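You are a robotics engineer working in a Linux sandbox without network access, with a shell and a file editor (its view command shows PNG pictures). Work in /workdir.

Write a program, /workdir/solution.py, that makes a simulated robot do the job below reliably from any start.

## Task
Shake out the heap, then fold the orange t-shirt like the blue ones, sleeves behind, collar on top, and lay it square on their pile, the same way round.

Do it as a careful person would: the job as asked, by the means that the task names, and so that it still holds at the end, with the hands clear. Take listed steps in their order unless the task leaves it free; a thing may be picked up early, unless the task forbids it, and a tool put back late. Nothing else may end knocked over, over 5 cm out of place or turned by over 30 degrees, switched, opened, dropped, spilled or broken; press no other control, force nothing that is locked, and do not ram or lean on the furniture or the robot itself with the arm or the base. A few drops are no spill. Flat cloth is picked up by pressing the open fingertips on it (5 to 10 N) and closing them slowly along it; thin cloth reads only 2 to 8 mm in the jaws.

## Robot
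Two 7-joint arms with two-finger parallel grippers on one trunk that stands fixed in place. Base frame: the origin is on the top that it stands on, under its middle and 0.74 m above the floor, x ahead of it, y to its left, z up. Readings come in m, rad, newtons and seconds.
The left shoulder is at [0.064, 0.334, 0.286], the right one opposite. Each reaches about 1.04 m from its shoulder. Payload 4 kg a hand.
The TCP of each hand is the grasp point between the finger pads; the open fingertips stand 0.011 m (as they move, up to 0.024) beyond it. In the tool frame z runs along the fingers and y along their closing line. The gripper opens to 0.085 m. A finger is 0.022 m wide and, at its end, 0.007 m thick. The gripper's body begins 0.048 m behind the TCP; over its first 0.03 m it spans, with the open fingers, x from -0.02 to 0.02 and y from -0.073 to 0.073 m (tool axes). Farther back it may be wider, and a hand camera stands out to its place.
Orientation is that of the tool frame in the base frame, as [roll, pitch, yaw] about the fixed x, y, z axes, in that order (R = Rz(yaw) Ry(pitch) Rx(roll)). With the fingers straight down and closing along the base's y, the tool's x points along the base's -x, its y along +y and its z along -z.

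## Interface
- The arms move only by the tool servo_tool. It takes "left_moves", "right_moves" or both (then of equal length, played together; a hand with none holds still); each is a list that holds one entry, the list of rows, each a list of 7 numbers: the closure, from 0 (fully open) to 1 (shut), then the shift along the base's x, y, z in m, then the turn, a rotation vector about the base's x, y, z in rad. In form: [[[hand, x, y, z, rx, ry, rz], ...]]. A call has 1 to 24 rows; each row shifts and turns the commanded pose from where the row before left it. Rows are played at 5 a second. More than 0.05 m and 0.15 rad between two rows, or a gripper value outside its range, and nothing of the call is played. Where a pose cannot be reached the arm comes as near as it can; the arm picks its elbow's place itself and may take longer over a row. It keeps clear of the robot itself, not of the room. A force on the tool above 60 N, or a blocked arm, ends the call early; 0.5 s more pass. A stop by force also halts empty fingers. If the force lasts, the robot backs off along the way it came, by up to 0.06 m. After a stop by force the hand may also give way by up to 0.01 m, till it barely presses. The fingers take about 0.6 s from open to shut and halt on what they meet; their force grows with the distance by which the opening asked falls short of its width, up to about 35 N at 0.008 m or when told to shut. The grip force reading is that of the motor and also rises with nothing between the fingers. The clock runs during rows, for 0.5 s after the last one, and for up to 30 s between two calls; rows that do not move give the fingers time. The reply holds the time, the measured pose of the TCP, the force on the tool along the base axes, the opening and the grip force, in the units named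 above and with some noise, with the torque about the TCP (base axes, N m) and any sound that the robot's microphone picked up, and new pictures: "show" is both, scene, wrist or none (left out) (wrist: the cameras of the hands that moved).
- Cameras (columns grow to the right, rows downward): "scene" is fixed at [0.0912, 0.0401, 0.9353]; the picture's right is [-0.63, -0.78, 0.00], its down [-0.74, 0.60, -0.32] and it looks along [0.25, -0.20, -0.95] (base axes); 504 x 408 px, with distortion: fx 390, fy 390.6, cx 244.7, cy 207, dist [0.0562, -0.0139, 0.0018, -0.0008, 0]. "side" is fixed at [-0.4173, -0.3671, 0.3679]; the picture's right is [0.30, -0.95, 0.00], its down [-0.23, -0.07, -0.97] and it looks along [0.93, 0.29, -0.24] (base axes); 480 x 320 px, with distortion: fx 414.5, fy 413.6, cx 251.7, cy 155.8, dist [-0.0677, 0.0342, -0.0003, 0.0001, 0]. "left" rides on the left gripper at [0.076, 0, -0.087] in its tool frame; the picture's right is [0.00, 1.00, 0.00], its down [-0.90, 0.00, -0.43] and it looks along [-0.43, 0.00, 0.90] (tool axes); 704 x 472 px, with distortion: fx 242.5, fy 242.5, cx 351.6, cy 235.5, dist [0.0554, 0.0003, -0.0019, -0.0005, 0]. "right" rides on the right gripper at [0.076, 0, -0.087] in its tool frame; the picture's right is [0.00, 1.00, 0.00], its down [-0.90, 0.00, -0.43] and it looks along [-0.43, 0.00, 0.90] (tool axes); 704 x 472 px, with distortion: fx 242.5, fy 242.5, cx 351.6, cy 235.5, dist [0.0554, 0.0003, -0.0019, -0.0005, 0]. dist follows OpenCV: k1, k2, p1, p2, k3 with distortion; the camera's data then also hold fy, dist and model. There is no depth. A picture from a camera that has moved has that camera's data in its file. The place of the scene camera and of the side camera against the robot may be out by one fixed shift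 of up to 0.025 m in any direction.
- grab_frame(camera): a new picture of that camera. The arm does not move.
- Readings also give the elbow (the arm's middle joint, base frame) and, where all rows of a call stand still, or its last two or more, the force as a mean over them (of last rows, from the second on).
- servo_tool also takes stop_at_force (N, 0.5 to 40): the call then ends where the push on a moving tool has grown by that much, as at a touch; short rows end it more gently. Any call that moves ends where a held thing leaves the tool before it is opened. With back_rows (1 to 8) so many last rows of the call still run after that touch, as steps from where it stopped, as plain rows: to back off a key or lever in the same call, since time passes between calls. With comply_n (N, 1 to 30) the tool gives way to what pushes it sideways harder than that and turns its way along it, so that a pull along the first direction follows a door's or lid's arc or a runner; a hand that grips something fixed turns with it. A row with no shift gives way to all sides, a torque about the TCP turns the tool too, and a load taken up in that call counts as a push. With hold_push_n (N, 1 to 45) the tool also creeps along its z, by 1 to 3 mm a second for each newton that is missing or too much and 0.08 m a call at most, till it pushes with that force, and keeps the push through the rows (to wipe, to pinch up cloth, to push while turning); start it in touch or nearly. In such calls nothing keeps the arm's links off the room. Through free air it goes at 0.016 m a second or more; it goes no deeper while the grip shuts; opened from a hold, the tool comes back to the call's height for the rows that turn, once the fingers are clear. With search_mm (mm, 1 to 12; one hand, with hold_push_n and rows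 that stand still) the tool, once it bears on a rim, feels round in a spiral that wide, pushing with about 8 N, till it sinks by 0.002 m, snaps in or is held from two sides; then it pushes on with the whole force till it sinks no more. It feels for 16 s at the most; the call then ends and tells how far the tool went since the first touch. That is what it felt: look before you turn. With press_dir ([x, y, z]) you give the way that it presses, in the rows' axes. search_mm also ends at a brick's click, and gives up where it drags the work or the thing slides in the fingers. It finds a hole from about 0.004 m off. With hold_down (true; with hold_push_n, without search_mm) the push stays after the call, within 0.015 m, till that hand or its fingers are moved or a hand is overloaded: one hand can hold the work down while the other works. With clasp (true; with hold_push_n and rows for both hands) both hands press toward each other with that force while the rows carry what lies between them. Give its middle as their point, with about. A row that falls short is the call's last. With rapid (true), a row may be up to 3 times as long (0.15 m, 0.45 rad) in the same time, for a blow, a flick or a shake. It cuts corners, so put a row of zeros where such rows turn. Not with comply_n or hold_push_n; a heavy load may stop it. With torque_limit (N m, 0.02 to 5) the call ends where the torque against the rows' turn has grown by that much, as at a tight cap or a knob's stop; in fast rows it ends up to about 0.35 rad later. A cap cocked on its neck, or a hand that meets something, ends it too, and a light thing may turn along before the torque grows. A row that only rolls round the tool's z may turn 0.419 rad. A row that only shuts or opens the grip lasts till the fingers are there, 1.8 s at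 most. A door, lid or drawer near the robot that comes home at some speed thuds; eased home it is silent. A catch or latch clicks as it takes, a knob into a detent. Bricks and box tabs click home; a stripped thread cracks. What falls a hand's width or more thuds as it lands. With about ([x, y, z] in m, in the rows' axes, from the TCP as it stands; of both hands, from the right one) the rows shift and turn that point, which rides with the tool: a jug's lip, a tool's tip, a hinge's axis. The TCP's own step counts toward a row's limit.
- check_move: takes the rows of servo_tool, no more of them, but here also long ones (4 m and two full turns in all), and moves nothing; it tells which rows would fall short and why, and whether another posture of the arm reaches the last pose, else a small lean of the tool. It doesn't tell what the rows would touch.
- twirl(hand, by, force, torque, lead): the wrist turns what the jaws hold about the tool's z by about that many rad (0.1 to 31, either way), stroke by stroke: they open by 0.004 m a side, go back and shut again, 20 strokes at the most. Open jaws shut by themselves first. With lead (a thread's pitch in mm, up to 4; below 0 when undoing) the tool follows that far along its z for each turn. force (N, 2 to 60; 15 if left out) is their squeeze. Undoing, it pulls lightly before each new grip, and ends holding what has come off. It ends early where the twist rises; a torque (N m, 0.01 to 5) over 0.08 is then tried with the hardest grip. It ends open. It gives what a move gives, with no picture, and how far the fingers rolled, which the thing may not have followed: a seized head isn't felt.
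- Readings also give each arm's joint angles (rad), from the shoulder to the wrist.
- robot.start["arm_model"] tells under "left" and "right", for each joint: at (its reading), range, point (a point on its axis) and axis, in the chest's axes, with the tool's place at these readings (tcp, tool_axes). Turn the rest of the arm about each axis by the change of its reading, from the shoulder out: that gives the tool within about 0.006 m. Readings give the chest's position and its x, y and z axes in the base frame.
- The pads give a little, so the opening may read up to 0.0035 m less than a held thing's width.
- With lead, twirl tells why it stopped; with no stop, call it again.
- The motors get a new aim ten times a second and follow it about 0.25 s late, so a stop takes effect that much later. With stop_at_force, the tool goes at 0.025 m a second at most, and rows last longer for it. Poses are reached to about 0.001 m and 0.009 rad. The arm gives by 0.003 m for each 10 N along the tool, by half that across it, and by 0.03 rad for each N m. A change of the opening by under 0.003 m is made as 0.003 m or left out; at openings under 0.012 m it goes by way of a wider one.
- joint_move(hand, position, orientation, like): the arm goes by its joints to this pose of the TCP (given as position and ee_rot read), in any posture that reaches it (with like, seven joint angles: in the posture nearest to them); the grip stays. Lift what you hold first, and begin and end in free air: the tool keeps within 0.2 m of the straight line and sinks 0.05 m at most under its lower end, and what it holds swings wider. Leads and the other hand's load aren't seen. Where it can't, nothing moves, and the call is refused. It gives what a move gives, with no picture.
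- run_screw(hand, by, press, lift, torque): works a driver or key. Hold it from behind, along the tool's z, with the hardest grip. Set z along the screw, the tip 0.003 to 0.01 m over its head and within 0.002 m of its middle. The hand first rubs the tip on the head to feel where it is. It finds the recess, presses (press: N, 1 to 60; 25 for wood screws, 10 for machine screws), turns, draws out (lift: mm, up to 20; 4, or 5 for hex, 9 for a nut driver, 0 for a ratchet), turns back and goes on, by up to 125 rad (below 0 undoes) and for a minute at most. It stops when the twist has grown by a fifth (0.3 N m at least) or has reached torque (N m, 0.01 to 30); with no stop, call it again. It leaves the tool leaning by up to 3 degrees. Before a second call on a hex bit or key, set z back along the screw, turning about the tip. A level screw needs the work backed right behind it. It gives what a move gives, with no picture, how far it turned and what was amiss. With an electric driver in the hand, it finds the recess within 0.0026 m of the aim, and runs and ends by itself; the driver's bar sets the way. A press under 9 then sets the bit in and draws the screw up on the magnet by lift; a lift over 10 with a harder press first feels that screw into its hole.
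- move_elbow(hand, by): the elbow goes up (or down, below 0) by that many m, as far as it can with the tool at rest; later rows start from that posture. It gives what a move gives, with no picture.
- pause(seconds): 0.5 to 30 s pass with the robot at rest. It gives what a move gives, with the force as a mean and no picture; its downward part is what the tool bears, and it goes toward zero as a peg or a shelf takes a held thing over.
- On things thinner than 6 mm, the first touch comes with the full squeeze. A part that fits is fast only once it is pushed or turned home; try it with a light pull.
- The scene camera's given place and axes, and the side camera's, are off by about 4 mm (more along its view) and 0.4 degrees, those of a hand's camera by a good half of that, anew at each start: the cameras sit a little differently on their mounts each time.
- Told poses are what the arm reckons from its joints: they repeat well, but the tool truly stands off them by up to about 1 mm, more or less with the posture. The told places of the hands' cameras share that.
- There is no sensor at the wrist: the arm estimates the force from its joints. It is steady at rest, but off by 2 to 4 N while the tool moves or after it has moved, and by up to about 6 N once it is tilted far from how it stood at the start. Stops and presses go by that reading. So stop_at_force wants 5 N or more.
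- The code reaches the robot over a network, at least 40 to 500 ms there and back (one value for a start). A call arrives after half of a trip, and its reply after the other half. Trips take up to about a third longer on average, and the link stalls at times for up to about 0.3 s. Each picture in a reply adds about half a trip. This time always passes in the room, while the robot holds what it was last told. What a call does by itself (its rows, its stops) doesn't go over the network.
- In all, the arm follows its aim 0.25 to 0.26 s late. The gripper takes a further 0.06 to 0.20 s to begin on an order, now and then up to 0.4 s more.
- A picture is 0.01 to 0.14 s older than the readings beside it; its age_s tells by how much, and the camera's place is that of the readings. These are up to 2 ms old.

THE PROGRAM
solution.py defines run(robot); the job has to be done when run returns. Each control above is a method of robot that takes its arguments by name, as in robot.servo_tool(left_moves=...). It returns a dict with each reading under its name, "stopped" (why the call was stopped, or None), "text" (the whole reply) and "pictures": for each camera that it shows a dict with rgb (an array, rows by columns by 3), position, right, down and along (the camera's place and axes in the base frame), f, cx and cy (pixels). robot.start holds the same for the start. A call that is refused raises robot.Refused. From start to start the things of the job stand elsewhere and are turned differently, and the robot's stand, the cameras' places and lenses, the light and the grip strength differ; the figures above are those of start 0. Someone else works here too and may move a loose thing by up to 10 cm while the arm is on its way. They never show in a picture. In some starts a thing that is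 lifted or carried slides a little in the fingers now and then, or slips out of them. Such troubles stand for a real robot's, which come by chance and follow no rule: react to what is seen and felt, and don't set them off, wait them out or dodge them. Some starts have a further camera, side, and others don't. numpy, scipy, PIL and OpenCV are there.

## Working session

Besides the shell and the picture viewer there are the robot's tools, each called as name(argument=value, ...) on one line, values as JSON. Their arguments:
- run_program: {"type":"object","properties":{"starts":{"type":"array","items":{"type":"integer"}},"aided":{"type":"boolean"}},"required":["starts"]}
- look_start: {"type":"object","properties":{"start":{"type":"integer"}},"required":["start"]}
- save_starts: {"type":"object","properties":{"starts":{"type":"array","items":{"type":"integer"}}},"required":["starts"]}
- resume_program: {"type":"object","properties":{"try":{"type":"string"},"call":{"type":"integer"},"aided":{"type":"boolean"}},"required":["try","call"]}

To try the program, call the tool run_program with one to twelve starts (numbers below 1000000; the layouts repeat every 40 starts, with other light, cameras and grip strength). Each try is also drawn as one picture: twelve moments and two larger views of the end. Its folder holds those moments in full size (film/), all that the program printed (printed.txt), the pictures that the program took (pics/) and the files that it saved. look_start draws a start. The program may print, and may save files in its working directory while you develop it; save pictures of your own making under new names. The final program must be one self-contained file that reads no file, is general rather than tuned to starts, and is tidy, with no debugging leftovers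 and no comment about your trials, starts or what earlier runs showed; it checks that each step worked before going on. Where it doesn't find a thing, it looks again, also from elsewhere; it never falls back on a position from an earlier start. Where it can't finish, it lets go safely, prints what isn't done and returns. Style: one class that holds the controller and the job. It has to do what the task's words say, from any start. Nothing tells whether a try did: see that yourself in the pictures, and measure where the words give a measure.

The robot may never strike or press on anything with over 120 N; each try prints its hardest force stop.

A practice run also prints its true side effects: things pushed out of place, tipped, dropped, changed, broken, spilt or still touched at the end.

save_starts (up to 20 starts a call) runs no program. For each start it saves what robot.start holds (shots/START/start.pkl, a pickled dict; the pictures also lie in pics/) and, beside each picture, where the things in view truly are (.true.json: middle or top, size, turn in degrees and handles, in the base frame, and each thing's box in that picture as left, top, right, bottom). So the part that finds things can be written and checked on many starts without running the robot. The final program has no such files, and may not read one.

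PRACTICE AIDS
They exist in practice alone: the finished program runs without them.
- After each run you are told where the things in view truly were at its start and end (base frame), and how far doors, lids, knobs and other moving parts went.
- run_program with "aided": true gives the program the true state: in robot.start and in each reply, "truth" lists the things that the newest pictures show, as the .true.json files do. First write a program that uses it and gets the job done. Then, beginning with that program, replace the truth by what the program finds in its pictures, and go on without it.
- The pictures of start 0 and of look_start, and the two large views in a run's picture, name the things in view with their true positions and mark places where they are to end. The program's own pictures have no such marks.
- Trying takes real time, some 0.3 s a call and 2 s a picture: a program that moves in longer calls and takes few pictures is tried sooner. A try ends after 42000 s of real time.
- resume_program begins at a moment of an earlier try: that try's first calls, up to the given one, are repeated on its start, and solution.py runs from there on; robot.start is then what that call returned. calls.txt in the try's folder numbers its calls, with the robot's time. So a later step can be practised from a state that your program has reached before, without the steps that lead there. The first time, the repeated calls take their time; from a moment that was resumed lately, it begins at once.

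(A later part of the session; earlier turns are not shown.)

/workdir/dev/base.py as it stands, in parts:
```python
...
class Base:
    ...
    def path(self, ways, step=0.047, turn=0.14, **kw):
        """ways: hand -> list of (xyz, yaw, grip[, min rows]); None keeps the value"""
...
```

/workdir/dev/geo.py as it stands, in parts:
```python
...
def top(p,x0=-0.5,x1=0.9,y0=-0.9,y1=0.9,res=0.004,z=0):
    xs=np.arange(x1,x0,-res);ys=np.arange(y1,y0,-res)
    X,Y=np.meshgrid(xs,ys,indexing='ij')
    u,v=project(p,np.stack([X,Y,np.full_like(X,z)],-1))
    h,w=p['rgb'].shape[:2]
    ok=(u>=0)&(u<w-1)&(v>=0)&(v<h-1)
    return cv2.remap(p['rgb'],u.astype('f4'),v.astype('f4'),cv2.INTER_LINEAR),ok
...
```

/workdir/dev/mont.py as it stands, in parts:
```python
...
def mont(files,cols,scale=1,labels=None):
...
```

```bash
cd /workdir/dev; cat cloth.py; cat e3.py
```

```text
import numpy as np, cv2, os
from scipy.spatial import Delaunay
from scipy.sparse.csgraph import dijkstra
from jit import C
HALF = [(0.157, 0), (0.157, 0.255), (0.195, 0.248), (0.235, 0.335), (0.125, 0.385), (0.048, 0.42), (0.028, 0.403)]
OUT = np.array(HALF + [(0, 0.398)] + [(-x, y) for x, y in HALF[::-1]])
def inside(P, m=0.0):
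    c = (OUT * 1000).astype('f4'); return np.array([cv2.pointPolygonTest(c, (float(p[0] * 1000), float(p[1] * 1000)), True) > m * 1000 for p in P])
def mesh(h=0.0175):
    B = np.concatenate([np.linspace(a, b, max(1, round(np.linalg.norm(b - a) / h)), endpoint=False) for a, b in zip(OUT, np.roll(OUT, -1, 0))])
    G = np.array([((i + 0.5 * (j % 2)) * h, j * h * 0.866) for i in range(-20, 20) for j in range(35)])
    G = G[inside(G, h * 0.55)] ; G += np.random.RandomState(0).uniform(-.12, .12, G.shape) * h
    U = np.r_[B, G]; T = Delaunay(U).simplices
    a = np.cross(np.c_[U[T[:, 1]] - U[T[:, 0]], np.zeros(len(T))], np.c_[U[T[:, 2]] - U[T[:, 0]], np.zeros(len(T))])[:, 2]
    k = inside(U[T].mean(1), 0.001) & (abs(a) > 2e-5); T = T[k]; a = a[k]; T[a < 0] = T[a < 0][:, ::-1]
    return U, T
U, TRI = mesh(); N = len(U); NT = len(TRI)
ed = {}
for t in TRI:
    for k in range(3): ed.setdefault(tuple(sorted((t[k], t[(k + 1) % 3]))), []).append(t[(k + 2) % 3])
i4 = lambda a: np.ascontiguousarray(a, 'i4'); f4 = lambda a: np.ascontiguousarray(a, 'f4')
keys = list(ed); np.random.RandomState(1).shuffle(keys)
E = i4(keys); NE = len(E); EL = f4(np.linalg.norm(U[E[:, 0]] - U[E[:, 1]], axis=1))
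BI = i4([list(k) + ed[k] for k in keys if len(ed[k]) == 2]); NB = len(BI)
BK = []
for b in BI:
    w = np.linalg.svd(np.c_[U[b], np.ones(4)].T)[2][-1]; BK.append(w / np.linalg.norm(w))
BK = f4(BK); T = i4(TRI)
D = np.linalg.norm(U[:, None] - U[None], axis=2)
img = np.zeros((450, 500), 'u1'); cv2.fillPoly(img, [np.int32(OUT * 1000 + [250, 10])], 1); img = cv2.dilate(img, np.ones((5, 5)))
vis = np.ones((N, N), bool)
for s in np.linspace(0.05, 0.95, 14):
    q = np.int32((U[:, None] * s + U[None] * (1 - s)) * 1000 + [250, 10]); vis &= img[q[..., 1], q[..., 0]] > 0
GEO = f4(dijkstra(D * vis)); RD = f4(D)
X = np.zeros((N, 4), 'f4'); P = X.copy(); V = X.copy(); KV = X.copy(); X0 = X.copy(); NRM = X.copy(); EXT = X.copy()
W = np.ones(N, 'f4'); TH = np.zeros((N, 2), 'i4') - 1; PIN = np.zeros(N, 'f4')
MAXP = 120000
PA = np.zeros((MAXP, 4), 'i4'); PT = np.zeros(MAXP, 'f4'); I = np.zeros(8, 'i4')
# 0 bend, 1 mu table, 2 mu self, 3 drag, 4 compress, 5 travel, 6 max speed, 7 rebuild at, 8 normal drag
F = np.zeros(16, 'f4'); F[:5] = [0.05, 0.7, 0.5, 0.6, 0.1]; F[8] = 6.0
TAB = np.zeros((24, 4), 'f4'); BOX = np.zeros((3, 4), 'f4'); CYL = f4([[0, 0, 0.058, 0.1], [0.06, 0.33, 0.05, 0.3], [0.06, -0.33, 0.05, 0.3]])
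LO = np.zeros((NE, 4), 'f4'); HI = LO.copy(); ORD = i4(np.arange(NE)); VO = i4(np.arange(N))
DT = 0.00125; TK = 0.0042; MARG = 0.007; RAD = TK + MARG
def _step():
    for it in range(I[0]):
        mv = 0.0
        for i in range(N):
            x = X[i]; P[i] = x
            if W[i] > 0.0:
                v = V[i]; n = NRM[i]; d = dot(v, n)
                v = v * (1.0 - F[3] * DT) - n * (d * (abs(d) * 2.0 + 0.3) * F[8] * DT) + (vec(0.0, 0.0, -9.81) + EXT[i]) * DT
            else: v = KV[i]
            X[i] = x + v * DT
        for k in range(NB):
            a = BI[k, 0]; b = BI[k, 1]; c = BI[k, 2]; e = BI[k, 3]; q = BK[k]
            r = (X[a] * q.x + X[b] * q.y + X[c] * q.z + X[e] * q.w) * F[0] + (V[a] * q.x + V[b] * q.y + V[c] * q.z + V[e] * q.w) * (DT * 0.04)
            X[a] -= r * (q.x * W[a]); X[b] -= r * (q.y * W[b]); X[c] -= r * (q.z * W[c]); X[e] -= r * (q.w * W[e])
        for rep in range(2):
            for k in range(NE):
                a = E[k, 0]; b = E[k, 1]; v = X[b] - X[a]; d = sqrt(dot(v, v)) + 1e-9
                s = d - EL[k]
                s = (max(s, 0.0) + min(s, 0.0) * F[4]) / (d * (W[a] + W[b] + 1e-9))
                X[a] += v * (s * W[a]); X[b] -= v * (s * W[b])
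        for i in range(N):
            for k in range(2):
                a = TH[i, k]
                if a >= 0 and W[i] > 0.0:
                    v = X[i] - X[a]; d = sqrt(dot(v, v)); s = GEO[i, a] * 1.02 + 0.002
                    if d > s: X[i] -= v * (0.3 * (d - s) / d)
        for i in range(N):
            v = X[i] - P[i]; mv = max(mv, dot(v, v))
        F[5] += 2.0 * sqrt(mv) + 0.00002
        if F[5] > F[7]:
            F[5] = 0.0; F[7] = MARG; np_ = 0
            for k in range(NE):
                LO[k] = min(X[E[k, 0]], X[E[k, 1]]); HI[k] = max(X[E[k, 0]], X[E[k, 1]]) + RAD
            for k in range(1, NE):
                a = ORD[k]; s = dot(LO[a], vec(0.0, 1.0, 0.0)); j = k
                while j > 0 and LO[ORD[j - 1], 1] > s:
                    ORD[j] = ORD[j - 1]; j -= 1
                ORD[j] = a
            for k in range(NE):
                a = ORD[k]; lo = LO[a]; hi = HI[a]
                for j in range(k + 1, NE):
                    b = ORD[j]; v = max(LO[b] - hi, lo - HI[b])
                    if v.y > 0.0: break
                    if max(v.x, v.z) < 0.0 and np_ < 100000:
                        if min(min(RD[E[a, 0], E[b, 0]], RD[E[a, 0], E[b, 1]]), min(RD[E[a, 1], E[b, 0]], RD[E[a, 1], E[b, 1]])) > 0.024:
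                            PA[np_, 0] = E[a, 0]; PA[np_, 1] = E[a, 1]; PA[np_, 2] = E[b, 0]; PA[np_, 3] = E[b, 1]; PT[np_] = -1.0; np_ += 1
            I[1] = np_
            for k in range(NT):
                a = T[k, 0]; b = T[k, 1]; c = T[k, 2]
                lo = min(min(X[a], X[b]), X[c]) - RAD; hi = max(max(X[a], X[b]), X[c]) + RAD
                for i in range(N):
                    v = max(X[i] - hi, lo - X[i])
                    if max(max(v.x, v.y), v.z) < 0.0 and np_ < MAXP:
                        if min(min(RD[i, a], RD[i, b]), RD[i, c]) > 0.012:
                            PA[np_, 0] = i; PA[np_, 1] = a; PA[np_, 2] = b; PA[np_, 3] = c; PT[np_] = -1.0; np_ += 1
            I[2] = np_
        now = F[5]
        for k in range(I[2]):
            if PT[k] > now: continue
            a = PA[k, 0]; b = PA[k, 1]; c = PA[k, 2]; e = PA[k, 3]
            if k < I[1]:
                u = P[b] - P[a]; v = P[e] - P[c]; r = P[a] - P[c]
                uu = dot(u, u); vv = dot(v, v); uv = dot(u, v); ur = dot(u, r); vr = dot(v, r)
                s = min(max((uv * vr - vv * ur) / (uu * vv - uv * uv + 1e-14), 0.0), 1.0)
                t = min(max((uv * s + vr) / (vv + 1e-12), 0.0), 1.0); s = min(max((uv * t - ur) / (uu + 1e-12), 0.0), 1.0)
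                ka = 1.0 - s; kb = s; kc = t - 1.0; ke = -t
                ok = min(min(s, 1.0 - s), min(t, 1.0 - t))
            else:
                u = P[c] - P[b]; v = P[e] - P[b]; r = P[a] - P[b]
                uu = dot(u, u); vv = dot(v, v); uv = dot(u, v); ur = dot(u, r); vr = dot(v, r); d = 1.0 / (uu * vv - uv * uv + 1e-14)
                s = max((vv * ur - uv * vr) * d, 0.0); t = max((uu * vr - uv * ur) * d, 0.0); d = 1.0 / max(s + t, 1.0); s *= d; t *= d
                ka = 1.0; kb = s + t - 1.0; kc = -s; ke = -t; ok = 1.0
            r = P[a] * ka + P[b] * kb + P[c] * kc + P[e] * ke; d = sqrt(dot(r, r)) + 1e-9
            PT[k] = now + (d - TK) * 0.9
            if d > TK + 0.001 or ok <= 0.0: continue
            n = r / d; v = X[a] * ka + X[b] * kb + X[c] * kc + X[e] * ke
            s = min(TK, d + 0.00015) - dot(v, n)
            if s > 0.0:
                v = v - r; v = v - n * dot(v, n); t = sqrt(dot(v, v)) + 1e-12
                r = (n * s - v * min(1.0, F[2] * s / t)) / (ka * ka * W[a] + kb * kb * W[b] + kc * kc * W[c] + ke * ke * W[e] + 0.02)
                X[a] += r * (ka * W[a]); X[b] += r * (kb * W[b]); X[c] += r * (kc * W[c]); X[e] += r * (ke * W[e])
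        mv = 0.0
        for i in range(N):
            x = X[i]
            if W[i] > 0.0:
                for k in range(3):
                    q = CYL[k]; v = vec(x.x - q.x, x.y - q.y, 0.0); d = dot(v, v)
                    if d < q.z * q.z and x.z < q.w:
                        d = sqrt(d) + 1e-9
                        if q.w - x.z < q.z - d: x = vec(x.x, x.y, q.w)
                        else: x += v * (q.z / d - 1.0)
                g = 0.0022
                if x.z < 0.046:
                    v = x - BOX[0]; uu = dot(v, BOX[1]); vv = dot(v, BOX[2]); s = 0.098 - abs(uu); t = 0.117 - abs(vv)
                    if s > 0.0 and t > 0.0:
                        if 0.0442 - x.z < min(s, t): g = 0.0442
                        elif s < t: x += BOX[1] * (s * uu / abs(uu))
                        else: x += BOX[2] * (t * vv / abs(vv))
                s = g - x.z
                if s > 0.0:
                    t = -1.0; n = vec(0.0, 0.0, 0.0)
                    for k in range(I[3]):
                        d = dot(vec(x.x, x.y, 1.0), TAB[k])
                        if d > t:
                            t = d; n = TAB[k]
                    if t < 0.0 and s < 0.04:
                        if -t < s: x -= vec(n.x, n.y, 0.0) * t
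                        else:
                            v = x - P[i]; v = vec(v.x, v.y, 0.0)
                            x = x + vec(0.0, 0.0, s) - v * min(1.0, F[1] * s / (sqrt(dot(v, v)) + 1e-12))
                    if x.z < -0.74: x = vec(P[i, 0], P[i, 1], -0.74)
                X[i] = x
            v = (x - P[i]) / DT; d = sqrt(dot(v, v)) + 1e-9
            V[i] = v * min(1.0, 2.0 / d); mv = max(mv, d)
        F[6] = mv
    for i in range(N): NRM[i] = 0.0
    for k in range(NT):
        a = T[k, 0]; b = T[k, 1]; c = T[k, 2]; n = cross(X[b] - X[a], X[c] - X[a]); NRM[a] += n; NRM[b] += n; NRM[c] += n
    for i in range(N):
        n = NRM[i]; NRM[i] = n / (sqrt(dot(n, n)) + 1e-12)
step = C(_step, globals())
# rasteriser: RV = (u, v, 1/depth), RA = attributes
RV = np.zeros((6000, 4), 'f4'); RA = RV.copy(); RT = np.zeros((8000, 4), 'i4'); ZB = np.zeros((720, 720), 'f4'); AB = np.zeros((720, 720, 4), 'f4'); IB = np.zeros((720, 720), 'i4')
def _raster():
    for k in range(I[4]):
        a = RV[RT[k, 0]]; b = RV[RT[k, 1]]; c = RV[RT[k, 2]]
        lo = min(min(a, b), c); hi = max(max(a, b), c)
        d = (b.x - a.x) * (c.y - a.y) - (b.y - a.y) * (c.x - a.x)
        if lo.z <= 0.0 or abs(d) < 1e-6: continue
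        m = RT[k, 3]
        if m == 1 and d > 0.0: m = 2
        for y in range(max(int(lo.y), 0), min(int(hi.y) + 1, I[6])):
            for x in range(max(int(lo.x), 0), min(int(hi.x) + 1, I[5])):
                px = x - a.x; py = y - a.y
                s = (px * (c.y - a.y) - py * (c.x - a.x)) / d; t = (py * (b.x - a.x) - px * (b.y - a.y)) / d
                if s >= 0.0 and t >= 0.0 and s + t <= 1.0:
                    u = (1.0 - s - t) * a.z; s *= b.z; t *= c.z; z = u + s + t
                    if z > ZB[y, x]:
                        ZB[y, x] = z; IB[y, x] = m; AB[y, x] = (RA[RT[k, 0]] * u + RA[RT[k, 1]] * s + RA[RT[k, 2]] * t) / z
raster = C(_raster, globals())
def key(p): return int(np.argmin(np.linalg.norm(U - p, axis=1)))
KEYS = [key((-.157, 0)), key((.157, 0)), key((.235, .335)), key((-.235, .335)), key((0, .398))]
def advance(n=8): I[0] = n; step()
def reset(x): X[:, :3] = x; P[:] = X; V[:] = 0; F[5] = 1; F[7] = 0; W[:] = 1; TH[:] = -1; EXT[:] = 0
def table(poly):
    poly = np.array(poly, float); c = poly.mean(0); I[3] = len(poly)
    for k, (a, b) in enumerate(zip(poly, np.roll(poly, -1, 0))):
        n = np.array([b[1] - a[1], a[0] - b[0]]); n /= np.linalg.norm(n); n *= np.sign(n @ (a - c)); TAB[k, :3] = [*n, -n @ a]
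if __name__ == '__main__':
    import time
    table([(-2, -2), (2, -2), (2, 2), (-2, 2)]); BOX[0, :2] = 5; BOX[1, 0] = BOX[2, 1] = 1
    print(N, NE, NT)
    for kb in (0.1, 0.05, 0.02, 0.01):
        F[0] = kb
        # 5 cm folded flap, left to settle
        x = np.c_[U[:, 0] + 1, U[:, 1], np.full(N, .0022)]; r = 0.012; s = 0.09 - U[:, 1]; a = np.clip(s / r, 0, np.pi); m = s > 0
        x[m, 1] = (0.09 - r * np.sin(a) + np.maximum(s - np.pi * r, 0))[m]; x[m, 2] += (r - r * np.cos(a))[m]
        reset(x); t = time.time()
        for i in range(200): advance()
        print(kb, 'top', X[:, 2].max(), 'hem', X[KEYS[0], :3], 'ymin', X[:, 1].min(), time.time() - t, I[1:3], F[6])
class Exp(Base):
    def park(self, h): return np.array([0.33, 0.42 if h == "left" else -0.45, 0.35])
    def near_yaw(self, h, p, a):
        hd = ang(p[:2] - SH[h]); return hd + wrap(2 * (a - hd)) / 2
    def look(self, c, tag):
        p = np.array([min(c[0] + 0.06, 0.45), c[1], 0.42])
        self.fast({"right": [(np.r_[self.pos("right")[:2], max(0.2, self.pos("right")[2])], None, 0), (p, 0.0, 0)], "left": [(np.r_[self.pos("left")[:2], max(0.2, self.pos("left")[2])], None, 0), (self.park("left"), 0.0, 0)]})
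        self.rows({"right": [[0] * 7]})
        pic = self.snap("right")[0]
        im = top(pic, 0.005); self.save(im, tag); self.say("looked " + tag)
        return blob(orange(im) & (GX < self.edge), c)
    def pinch(self, at, w=0.06):
        """at: hand -> (xy, direction of the tool's x)"""
        at = {h: (g, self.near_yaw(h, g, a)) for h, (g, a) in at.items()}
        self.fast({h: [(np.r_[g, 0.12], a, closure(w))] for h, (g, a) in at.items()})
        z0, z1 = reachout(w) + 0.002, 0.0255
        self.path({h: [(np.r_[g, 0.04], a, None), (np.r_[g, z0], a, None, 2), (np.r_[g, z1], a, 1, 5), (np.r_[g, z1 + 0.0002], a, 1, 1)] for h, (g, a) in at.items()})
        if self.last["stopped"]: self.path({h: [(np.r_[g, z1], a, 1, 4)] for h, (g, a) in at.items()})
        self.say("pinched")
        self.snap(*at)
    def lay2(self, span, drop, end, d, tag):
        n = np.array([0.0, 1.0]); side = {"left": 1, "right": -1}
        def P(h, back, z): return np.r_[end - d * back + side[h] * n * span / 2, z]
        a, b = self.pos("left"), self.pos("right")
        turn = wrap(np.pi / 2 - ang(a - b))
        ways = {h: [(np.r_[self.pos(h)[:2], 0.12], None, 1), (P(h, drop + 0.02, drop + 0.08), self.yaw(h) + turn, 1)] for h in HANDS}
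        self.path(ways); self.say("hang")
        self.path({h: [(P(h, drop + 0.02, drop + 0.15), None, 1), (P(h, drop + 0.02, drop + 0.05), None, 1), (P(h, drop + 0.02, drop + 0.15), None, 1), (P(h, drop + 0.02, drop + 0.05), None, 1)] for h in HANDS}, step=0.12, turn=0.4, rapid=True)
        self.say("shaken"); self.snap("side")
        self.path({h: [(P(h, drop - 0.08, drop - 0.03), None, 1), (P(h, 0.04, 0.06), None, 1), (P(h, 0, 0.034), None, 1), (P(h, 0, 0.032), None, closure(0.04), 3), (P(h, -0.005, 0.1), None, None)] for h in HANDS})
        self.say("laid")
        return self.look(end - d * drop / 2, tag)
    def corner(self, pts, k, inset=0.022):
        near = pts[np.linalg.norm(pts - k, axis=1) < 0.06]
        out = unit(k - near.mean(0))
        return k - inset * out, ang(out)
    def go(self):
        tr = [t for t in self.robot.start["truth"] if "orange" in t["name"]][0]
        c = np.array(tr["centre"][:2])
        self.edge = {0.248: 0.52, 0.269: 0.51, 0.299: 0.55}.get(tr["centre"][0], 0.61)
        for h in HANDS: self.posture(h, self.park(h), 0.0)
        pts = self.look(c, "heap")
        tip = pts[np.argmax(np.linalg.norm(pts - c, axis=1))]
        h = min(HANDS, key=lambda k: abs(np.linalg.norm(tip - SH[k]) - 0.42)); o = OTHER[h]
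        s = 1 if h == "left" else -1
        mid = np.array([0.36, c[1] - 0.05 if c[1] > -0.06 else c[1]])
        if h == "left": self.fast({"right": [(self.park("right"), 0.0, 0)]})
        self.pinch({h: self.corner(pts, tip, 0.025)})
        def P(y, z): return np.r_[mid + [0, s * y], z]
        yaw = self.yaw(h)
        self.path({h: [(np.r_[self.pos(h)[:2], 0.15], None, 1), (P(-0.1, 0.52), None, 1)]})
        self.path({h: [(P(-0.1, 0.42), None, 1), (P(-0.1, 0.54), None, 1), (P(-0.1, 0.42), None, 1), (P(-0.1, 0.54), None, 1)]}, step=0.13, turn=0.4, rapid=True)
        self.say("hung"); self.snap("side")
        self.path({h: [(P(-0.22, 0.5), None, 1), (P(-0.1, 0.38), None, 1), (P(0.17, 0.08), None, 1), (P(0.21, 0.05), None, 1)],
                   o: [(None, None, 0), (None, None, 0), (np.r_[0.42, mid[1] - s * 0.25, 0.3], 0.0, 0), (None, None, 0)]})
        self.say("rope")
        im = top(self.snap(o)[0], 0.005); self.save(im, "rope")
        pts = blob(orange(im) & (GX < self.edge), mid)
        tip = pts[np.argmax(np.linalg.norm(pts - self.pos(h)[:2], axis=1))]
        g = self.corner(pts, tip)
        span = np.linalg.norm(g[0] - self.pos(h)[:2]); self.log("span", span)
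        self.pinch({o: g})
        pts = self.lay2(span + 0.015, 0.27, np.array([self.edge - 0.1, mid[1]]), np.array([1.0, 0]), "diam")
        for it in range(2):
            K = np.array(self.truth["own_corners"])[:, :2]
            cont = cv2.convexHull(pts.astype("f4"))
            depth = [cv2.pointPolygonTest(cont, tuple(map(float, k)), True) for k in K]
            self.log("depth", np.round(depth, 3))
            if max(depth[:2]) < 0.025 or it == 1: pair, span, drop = (0, 1), 0.245, 0.37
            else: pair, span, drop = (2, 3), 0.40, 0.3
            ks = sorted([K[i] for i in pair], key=lambda k: -k[1])
            g = [self.corner(pts, k) for k in ks]
            d = np.linalg.norm(g[0][0] - g[1][0]); self.log("pair", pair, d)
            self.pinch({"left": g[0], "right": g[1]})
            pts = self.lay2(max(span, d) , drop, np.array([self.edge - 0.07, mid[1]]), np.array([1.0, 0]), "flat")
            if pair == (0, 1): break
def run(robot):
    e = Exp(robot)
    try: e.go()
    except Exception:
        import traceback; e.log(traceback.format_exc()); print("error")
```

```bash
cd /workdir; ls runs/005_start32 runs/005_start32/film runs/005_start32/pics; cat runs/005_start32/log.txt | cut -c1-260; cat dev/mont.py dev/geo.py; ls shots/0 shots/0/pics
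```

```text
runs/005_start32:
calls.txt
film
film.png
hist.pkl
log.txt
m01_heap.png
m02_rope.png
m03_diam.png
m04_flat.png
m05_flat.png
pics
printed.txt
solution.py

runs/005_start32/film:
00_0s.png
01_17s.png
02_22s.png
03_41s.png
04_60s.png
05_66s.png
06_76s.png
07_86s.png
08_99s.png
09_118s.png
10_125s.png
11_138s.png

runs/005_start32/pics:
000_left.json
000_left.png
000_right.json
000_right.png
000_scene.json
000_scene.png
000_side.json
000_side.png
007_right.json
007_right.png
012_right.json
012_right.png
016_side.json
016_side.png
019_left.json
019_left.png
023_left.json
023_left.png
027_side.json
027_side.png
033_right.json
033_right.png
037_left.json
037_left.png
038_right.json
038_right.png
042_side.json
042_side.png
047_right.json
047_right.png
052_left.json
052_left.png
053_right.json
053_right.png
057_side.json
057_side.png
062_right.json
062_right.png
posture left [-0.32 -0.06  0.    1.78  0.    1.42  0.32] [-0.19, -0.068, 0.131, 1.785, 0.005, 1.422, 0.321] 7.1
posture right [-0.42 -0.04  0.    1.76  0.    1.42  0.42] [-0.407, -0.035, 0.016, 1.756, 0.0, 1.421, 0.422] 16.7
   truth {'own_corners': [[0.434, -0.09, 0.002], [0.363, -0.031, 0.002], [0.323, -0.024, 0.001], [0.452, -0.154, 0.001]], 'neck': [0.275, -0.143, 0.002], 'lies_open': 0.2, 'top_z': 0.073}
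[21.6 / 59s] looked heap l [0.3301, 0.4201, 0.35] F[-0.4, -2.3, -1.0] w0.0853 r [0.43, -0.1079, 0.4208] F[0.7, 1.4, 0.3] w0.0853
[33.8 / 565s] pinched l [0.3301, 0.4201, 0.35] F[-0.4, -2.2, -1.2] w0.0853 r [0.465, -0.134, 0.0258] F[0.1, 0.4, 0.2] w0.0065
   truth {'own_corners': [[0.436, -0.097, 0.002], [0.368, -0.032, 0.002], [0.323, -0.024, 0.001], [0.449, -0.136, 0.006]], 'neck': [0.275, -0.143, 0.002], 'lies_open': 0.19, 'top_z': 0.073}
[40.9 / 888s] hung l [0.3301, 0.42, 0.35] F[-0.2, -2.3, -1.3] w0.0853 r [0.3602, -0.0073, 0.5404] F[0.9, -0.3, -1.1] w0.0061
   truth {'own_corners': [[0.282, -0.034, 0.268], [0.389, 0.028, 0.104], [0.37, -0.005, 0.112], [0.346, -0.007, 0.518]], 'neck': [0.281, -0.026, 0.311], 'lies_open': 0.12, 'top_z': 0.542}
[46.8 / 1153s] rope l [0.4195, 0.1421, 0.2998] F[-1.2, 0.5, -1.1] w0.0853 r [0.3606, -0.3184, 0.0504] F[0.4, 2.4, -2.4] w0.0061
   truth {'own_corners': [[0.312, -0.143, 0.002], [0.398, 0.088, 0.009], [0.344, 0.046, 0.001], [0.345, -0.32, 0.03]], 'neck': [0.298, -0.169, 0.002], 'lies_open': 0.36, 'top_z': 0.055}
span 0.384572668590515
[59.9 / 1943s] pinched l [0.3915, 0.0649, 0.0256] F[0.1, -1.3, -1.5] w0.004 r [0.3606, -0.3184, 0.0504] F[0.4, 2.4, -2.3] w0.0061
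   truth {'own_corners': [[0.312, -0.143, 0.002], [0.396, 0.077, 0.023], [0.358, 0.042, 0.001], [0.345, -0.32, 0.03]], 'neck': [0.298, -0.169, 0.002], 'lies_open': 0.33, 'top_z': 0.056}
[63.5 / 2089s] hang l [0.2201, 0.092, 0.3502] F[-1.3, -1.1, -2.4] w0.004 r [0.219, -0.3077, 0.3511] F[1.0, -0.3, -2.3] w0.0061
[65.7 / 2170s] shaken l [0.2198, 0.0914, 0.32] F[0.6, -1.8, -1.5] w0.004 r [0.2204, -0.308, 0.3195] F[1.1, -0.3, -1.5] w0.0061
   truth {'own_corners': [[0.22, -0.127, 0.104], [0.224, 0.104, 0.318], [0.206, -0.036, 0.001], [0.205, -0.311, 0.299]], 'neck': [0.181, -0.274, 0.089], 'lies_open': 0.17, 'top_z': 0.322}
[71.1 / 2334s] laid l [0.5154, 0.0924, 0.1004] F[-1.4, -0.1, -1.1] w0.04 r [0.5148, -0.3076, 0.0999] F[0.4, -0.8, -1.0] w0.0403
   truth {'own_corners': [[0.34, -0.11, 0.002], [0.533, 0.101, 0.005], [0.212, -0.016, 0.001], [0.494, -0.312, 0.011]], 'neck': [0.271, -0.265, 0.002], 'lies_open': 0.66, 'top_z': 0.033}
[76.3 / 2350s] looked diam l [0.3295, 0.4195, 0.3487] F[-1.5, -0.3, 0.5] w0.0853 r [0.435, -0.1075, 0.4195] F[0.0, 0.3, 0.0] w0.0853
depth [ 0.125 -0.005 -0.002  0.019]
pair (2, 3) 0.3659744387856717
[86.4 / 2499s] pinched l [0.2307, -0.029, 0.0272] F[1.5, -1.4, 3.8] w0.0043 r [0.4765, -0.3001, 0.0274] F[0.1, 1.5, 4.7] w0.0083
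   truth {'own_corners': [[0.339, -0.115, 0.002], [0.534, 0.082, 0.005], [0.214, -0.014, 0.002], [0.496, -0.315, 0.015]], 'neck': [0.279, -0.25, 0.002], 'lies_open': 0.59, 'top_z': 0.033}
[90.9 / 2701s] hang l [0.2194, 0.0915, 0.3788] F[-0.4, -2.4, -2.8] w0.0043 r [0.2177, -0.3069, 0.378] F[1.1, 3.8, -2.3] w0.0083
[93.0 / 2773s] shaken l [0.2198, 0.092, 0.3507] F[0.7, -2.2, -0.9] w0.0043 r [0.2205, -0.3082, 0.3501] F[0.5, 3.5, -1.2] w0.0083
   truth {'own_corners': [[0.218, -0.317, 0.078], [0.241, -0.022, 0.046], [0.219, 0.114, 0.326], [0.224, -0.332, 0.337]], 'neck': [0.211, -0.122, 0.238], 'lies_open': 0.12, 'top_z': 0.355}
[99.0 / 2938s] laid l [0.5445, 0.0914, 0.0968] F[1.2, 0.4, -1.6] w0.0403 r [0.5452, -0.3099, 0.0987] F[0.7, 0.8, -1.1] w0.0403
   truth {'own_corners': [[0.304, -0.319, 0.002], [0.277, -0.024, 0.002], [0.541, 0.091, 0.015], [0.545, -0.332, 0.016]], 'neck': [0.443, -0.129, 0.006], 'lies_open': 0.64, 'top_z': 0.03}
[103.3 / 2951s] looked flat l [0.3302, 0.42, 0.3517] F[1.0, -0.1, -2.0] w0.085 r [0.4497, -0.1083, 0.42] F[0.4, 1.3, -1.2] w0.0853
depth [ 0.    -0.011 -0.     0.025]
pair (0, 1) 0.27043462921226163
[118.4 / 3176s] pinched l [0.2959, -0.0365, 0.0258] F[-0.1, -4.8, -1.1] w0.004 r [0.3214, -0.3047, 0.0262] F[-0.3, 3.2, 1.6] w0.0047
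   truth {'own_corners': [[0.315, -0.309, 0.012], [0.284, -0.029, 0.007], [0.542, 0.092, 0.015], [0.531, -0.334, 0.016]], 'neck': [0.441, -0.128, 0.006], 'lies_open': 0.58, 'top_z': 0.029}
[122.9 / 3278s] hang l [0.1488, 0.0275, 0.4504] F[-0.4, -3.2, -2.1] w0.004 r [0.1497, -0.2444, 0.45] F[0.5, 3.3, -0.5] w0.0047
[125.3 / 3324s] shaken l [0.1502, 0.0273, 0.42] F[0.0, -3.9, 0.4] w0.004 r [0.1499, -0.2431, 0.4193] F[1.7, 3.8, 0.1] w0.0047
   truth {'own_corners': [[0.143, -0.247, 0.405], [0.14, 0.035, 0.401], [0.137, 0.023, 0.07], [0.116, -0.26, 0.101]], 'neck': [0.187, -0.127, 0.019], 'lies_open': 0.14, 'top_z': 0.419}
[131.7 / 3430s] laid l [0.5447, 0.0261, 0.099] F[1.2, -0.4, 0.4] w0.04 r [0.5437, -0.2439, 0.0988] F[0.6, 0.8, 0.4] w0.0396
   truth {'own_corners': [[0.524, -0.247, 0.019], [0.534, 0.026, 0.019], [0.264, 0.095, 0.014], [0.296, -0.349, 0.003]], 'neck': [0.208, -0.135, 0.002], 'lies_open': 0.8, 'top_z': 0.032}
[137.1 / 3444s] looked flat l [0.3302, 0.4196, 0.35] F[0.7, -0.5, -1.2] w0.0853 r [0.4162, -0.1087, 0.4212] F[-0.1, 0.7, 1.1] w0.085
import cv2,numpy as np,sys
def mont(files,cols,scale=1,labels=None):
    ims=[]
    for i,f in enumerate(files):
        im=cv2.imread(f) if isinstance(f,str) else f.copy()
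        if im is None: im=np.zeros_like(ims[0]); 
        else:
            if scale!=1: im=cv2.resize(im,None,fx=scale,fy=scale,interpolation=cv2.INTER_AREA if scale<1 else cv2.INTER_CUBIC)
        if labels: cv2.putText(im,str(labels[i]),(3,16),0,0.55,(0,255,255),2)
        ims.append(im)
    h=max(i.shape[0] for i in ims);w=max(i.shape[1] for i in ims)
    rows=(len(ims)+cols-1)//cols
    out=np.zeros((rows*h,cols*w,3),np.uint8)
    for i,im in enumerate(ims):
        out[i//cols*h:i//cols*h+im.shape[0],i%cols*w:i%cols*w+im.shape[1]]=im
    return out
import cv2,numpy as np,pickle,json
def project(p,P):
    P=np.asarray(P,float)
    d=P-np.asarray(p['position'])
    z=d@np.asarray(p['along']); zz=np.maximum(z,1e-6)
    x=d@np.asarray(p['right'])/zz; y=d@np.asarray(p['down'])/zz
    k1,k2,p1,p2,k3=p.get('dist',[0]*5)
    r2=x*x+y*y
    ok=(z>0.01)&(r2<4)
    r2=np.minimum(r2,4)
    s=1+k1*r2+k2*r2*r2+k3*r2**3
    u=(x*s+2*p1*x*y+p2*(r2+2*x*x))*p['f']+p['cx']
    v=(y*s+p1*(r2+2*y*y)+2*p2*x*y)*p.get('fy',p['f'])+p['cy']
    return np.where(ok,u,-1e3),np.where(ok,v,-1e3)
def top(p,x0=-0.5,x1=0.9,y0=-0.9,y1=0.9,res=0.004,z=0):
    xs=np.arange(x1,x0,-res);ys=np.arange(y1,y0,-res)
    X,Y=np.meshgrid(xs,ys,indexing='ij')
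    u,v=project(p,np.stack([X,Y,np.full_like(X,z)],-1))
    h,w=p['rgb'].shape[:2]
    ok=(u>=0)&(u<w-1)&(v>=0)&(v<h-1)
    return cv2.remap(p['rgb'],u.astype('f4'),v.astype('f4'),cv2.INTER_LINEAR),ok
def loadpic(f):
    p=json.load(open(f.replace('.png','.json')))
    p['rgb']=cv2.imread(f)[...,::-1].copy()
    for k in ('position','right','down','along','dist'): p[k]=np.array(p[k],float)
    return p
shots/0:
pics
start.pkl

shots/0/pics:
000_left.json
000_left.png
000_left.true.json
000_right.json
000_right.png
000_right.true.json
000_scene.json
000_scene.png
000_scene.true.json
000_side.json
000_side.png
000_side.true.json
```

View /workdir/start0/pics/000_scene.png

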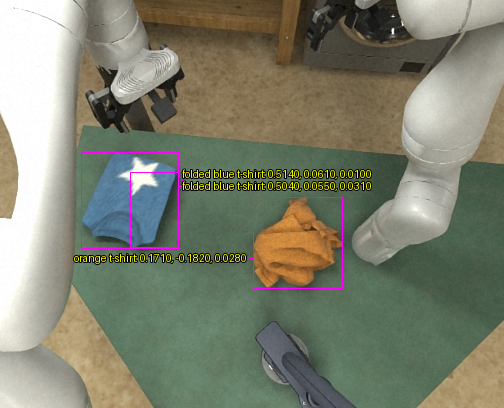

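```bash
cd /workdir; cat > dev/t1.py <<'E'
import sys; sys.path.insert(0,'dev')
from mont import *
import glob
fs=[];lb=[]
for s in (32,24,34):
    for f in sorted(glob.glob(f'runs/005_start{s}/m0*.png')):
        fs.append(cv2.imread(f)[70:400,170:620]); lb.append(f'{s} '+f[-12:-4])
    while len(fs)%5: fs.append(np.zeros_like(fs[0])); lb.append('')
cv2.imwrite('v/a.png',mont(fs,5,0.85,lb))
E
python3 dev/t1.py; cat dev/jit.py | head -60
```

```text
"""Tiny Python-subset -> x86-64 compiler. Types: int, and 4-wide float (scalars are broadcast)."""
import ast, inspect, textwrap, struct, mmap, ctypes, numpy as np
GP = [0, 1, 2, 6, 7, 8, 9, 10]   # int expression stack; r11 scratch; rbx frame
class C:
    def __init__(s, fn, env):
        s.env = env; s.b = bytearray(); s.vars = {}; s.lab = {}; s.fix = []; s.nl = 0; s.loops = []
        s.frame = np.zeros(4 * 600 + 16, 'f4'); s.base = (s.frame.ctypes.data + 15) // 16 * 16
        s.mem = s.frame[(s.base - s.frame.ctypes.data) // 4:]; s.n = 0; s.consts = {}
        s.e(0x53); s.movi(3, s.base)
        s.block(ast.parse(textwrap.dedent(inspect.getsource(fn))).body[0].body)
        s.e(0x5b, 0xc3)
        for at, l in s.fix: s.b[at:at + 4] = struct.pack('<i', s.lab[l] - at - 4)
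        s.m = mmap.mmap(-1, len(s.b) + 16, prot=7); s.m.write(bytes(s.b))
        s.f = ctypes.CFUNCTYPE(None)(ctypes.addressof(ctypes.c_char.from_buffer(s.m)))
    def __call__(s): s.f()
    def e(s, *a): s.b += bytes(a)
    def slot(s): s.n += 1; assert s.n < 600; return ('m', 3, None, (s.n - 1) * 16)
    def const(s, v):
        if v not in s.consts:
            m = s.consts[v] = s.slot()
            if v == 'abs': s.mem.view('u4')[m[3] // 4:m[3] // 4 + 4] = 0x7fffffff
            else: s.mem[m[3] // 4:m[3] // 4 + 4] = v
        return s.consts[v]
    def modrm(s, r, m):
        if isinstance(m, int): return 0, m >> 3, bytes([0xc0 | (r & 7) << 3 | m & 7])
        _, b, i, d = m
        if i is None: return 0, b >> 3, bytes([0x80 | (r & 7) << 3 | b & 7]) + struct.pack('<i', d)
        return i >> 3, b >> 3, bytes([0x84 | (r & 7) << 3, (i & 7) << 3 | b & 7]) + struct.pack('<i', d)
    def op(s, code, r, m, w=1):
        x, b, t = s.modrm(r, m); s.e(0x40 | w << 3 | (r >> 3) << 2 | x << 1 | b); s.b += bytes(code) + t
    def v(s, code, r, a, m, pp=0, mm=1, w=0, imm=None):
        x, b, t = s.modrm(r, m)
        s.e(0xc4, (~(r >> 3) & 1) << 7 | (~x & 1) << 6 | (~b & 1) << 5 | mm, w << 7 | (~a & 15) << 3 | pp, code); s.b += t
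        if imm is not None: s.e(imm)
    def movi(s, r, v): s.e(0x48 | r >> 3, 0xb8 | r & 7); s.b += struct.pack('<q', v)
    def new(s): s.nl += 1; return s.nl
    def here(s, l): s.lab[l] = len(s.b)
    def jump(s, l, cc=None):
        s.e(0xe9) if cc is None else s.e(0x0f, 0x80 | cc)
        s.fix.append((len(s.b), l)); s.b += bytes(4)
    def val(s, n):
        if isinstance(n, ast.Constant): return n.value
        if isinstance(n, ast.Name) and n.id not in s.vars: return s.env[n.id]
    def ty(s, n):
        c = s.val(n)
        if c is not None: return 'i' if isinstance(c, (int, np.integer)) else 'f'
        if isinstance(n, ast.Name): return s.vars[n.id][0]
        if isinstance(n, ast.Subscript): return 'i' if s.env[n.value.id].dtype.kind == 'i' else 'f'
        if isinstance(n, ast.BinOp): return 'i' if s.ty(n.left) == s.ty(n.right) == 'i' and not isinstance(n.op, ast.Div) else 'f'
        if isinstance(n, ast.UnaryOp): return s.ty(n.operand)
        if isinstance(n, ast.Call):
            if n.func.id == 'int': return 'i'
            if n.func.id in ('min', 'max') and all(s.ty(a) == 'i' for a in n.args): return 'i'
        return 'f'
    def addr(s, n, g, x):
        a = s.env[n.value.id]; idx = n.slice.elts if isinstance(n.slice, ast.Tuple) else [n.slice]
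        assert a.itemsize == 4
        d = 0; first = True
        for k, i in enumerate(idx):
            c = s.val(i)
```

View /workdir/v/a.png

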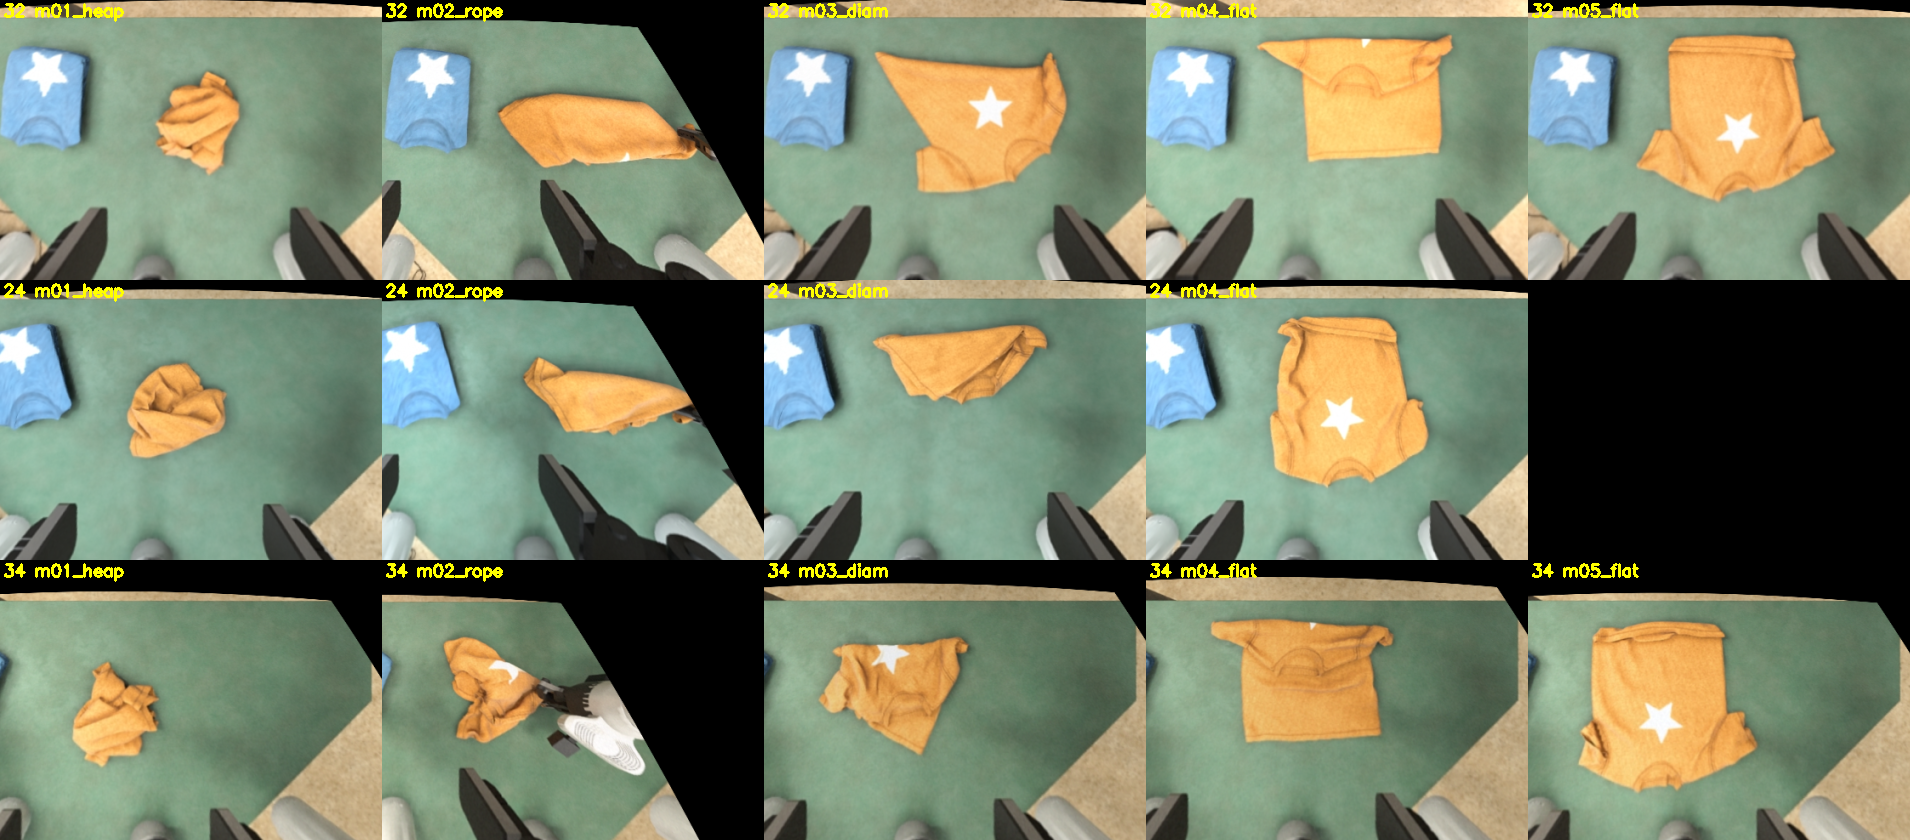

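View /workdir/runs/005_start32/film.png

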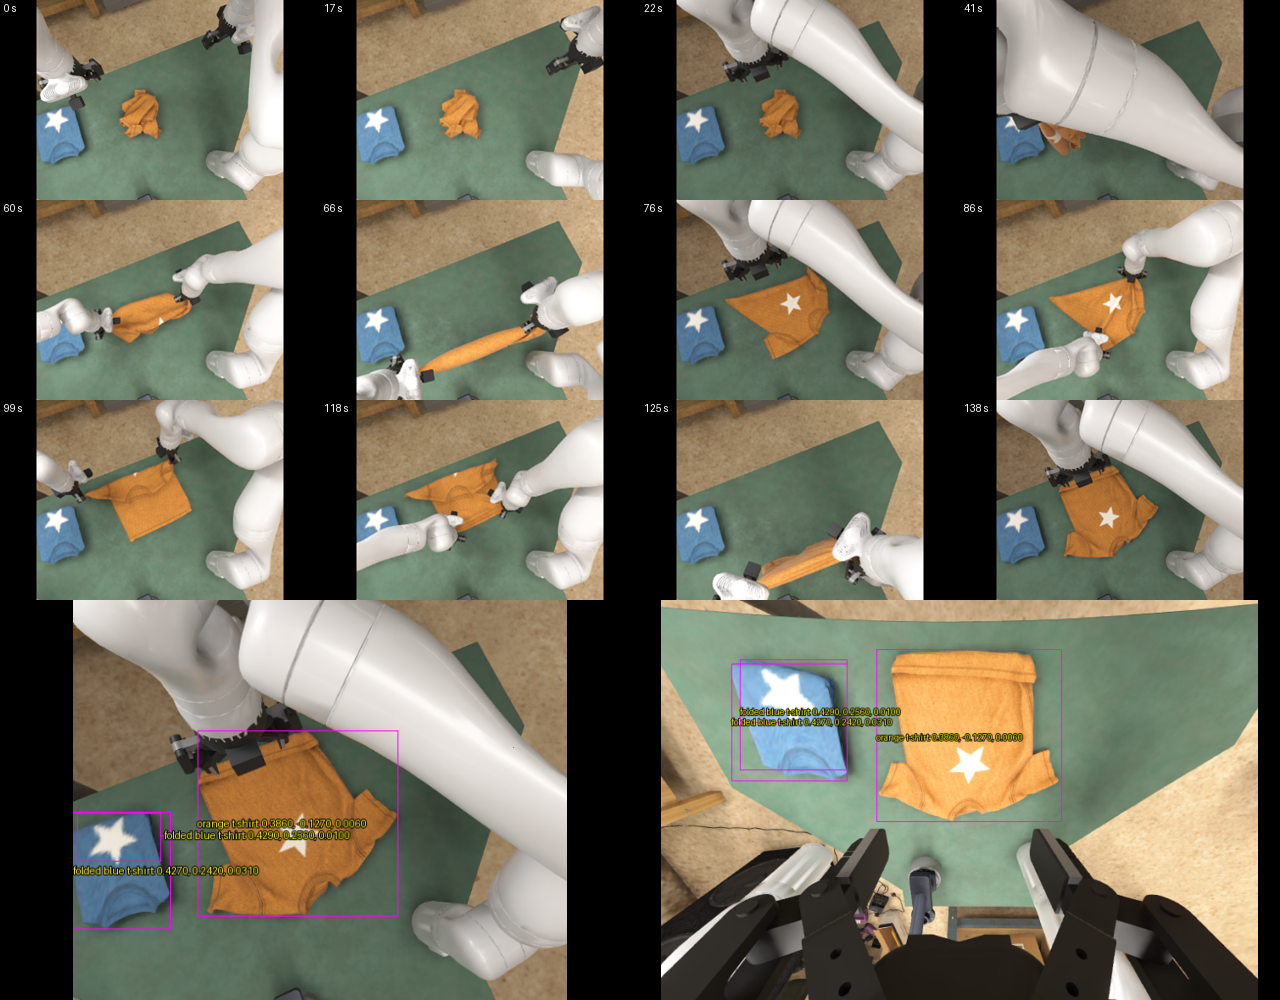

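```bash
cd /workdir; cat > dev/t2.py <<'E'
import sys; sys.path.insert(0,'dev')
from geo import *; from mont import *
import pickle,json
ims=[];lb=[]
for s in (0,1,3,4,6,7,8,9,2,5,13,25):
    st=pickle.load(open(f'shots/{s}/start.pkl','rb'))
    acc=None
    for c in ('left','right','scene'):
        p=st['pictures'][c]; im,ok=top(p,-0.3,0.8,-0.8,0.7,0.0025)
        hsv=cv2.cvtColor(im,cv2.COLOR_RGB2HSV); good=ok&(hsv[...,1]>45)&(hsv[...,2]>50)
        if acc is None: acc=im*ok[...,None]; have=good
        else:
            m=good|(ok&~have); acc[m]=im[m]; have|=good
    acc=acc[...,::-1].copy()
    px=lambda x,y:(int((0.7-y)/0.0025),int((0.8-x)/0.0025))
    for y in (.33,-.33):
        cv2.circle(acc,px(.06,y),int(.245/.0025),(0,0,255),1); cv2.circle(acc,px(.06,y),int(.72/.0025),(255,0,255),1)
    cv2.circle(acc,px(0,0),24,(0,0,255),1)
    ims.append(acc);lb.append(s)
cv2.imwrite('v/a.png',mont(ims,4,0.8,lb))
E
python3 dev/t2.py; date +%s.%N; sleep 3
```

```text
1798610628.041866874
```

```bash
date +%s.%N; cat /workdir/shots/0/pics/000_scene.true.json | head -80 | tr -d ' \n'
```

```text
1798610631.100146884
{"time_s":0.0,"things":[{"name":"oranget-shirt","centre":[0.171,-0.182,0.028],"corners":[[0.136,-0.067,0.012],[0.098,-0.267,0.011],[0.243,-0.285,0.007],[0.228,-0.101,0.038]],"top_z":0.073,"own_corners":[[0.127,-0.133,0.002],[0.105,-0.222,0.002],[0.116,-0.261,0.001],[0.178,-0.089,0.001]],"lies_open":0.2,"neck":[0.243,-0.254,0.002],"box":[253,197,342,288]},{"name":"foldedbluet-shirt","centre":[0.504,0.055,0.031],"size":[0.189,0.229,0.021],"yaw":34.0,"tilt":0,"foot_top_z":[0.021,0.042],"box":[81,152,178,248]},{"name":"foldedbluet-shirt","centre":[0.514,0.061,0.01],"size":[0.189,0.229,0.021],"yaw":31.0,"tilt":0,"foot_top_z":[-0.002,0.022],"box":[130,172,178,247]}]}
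```

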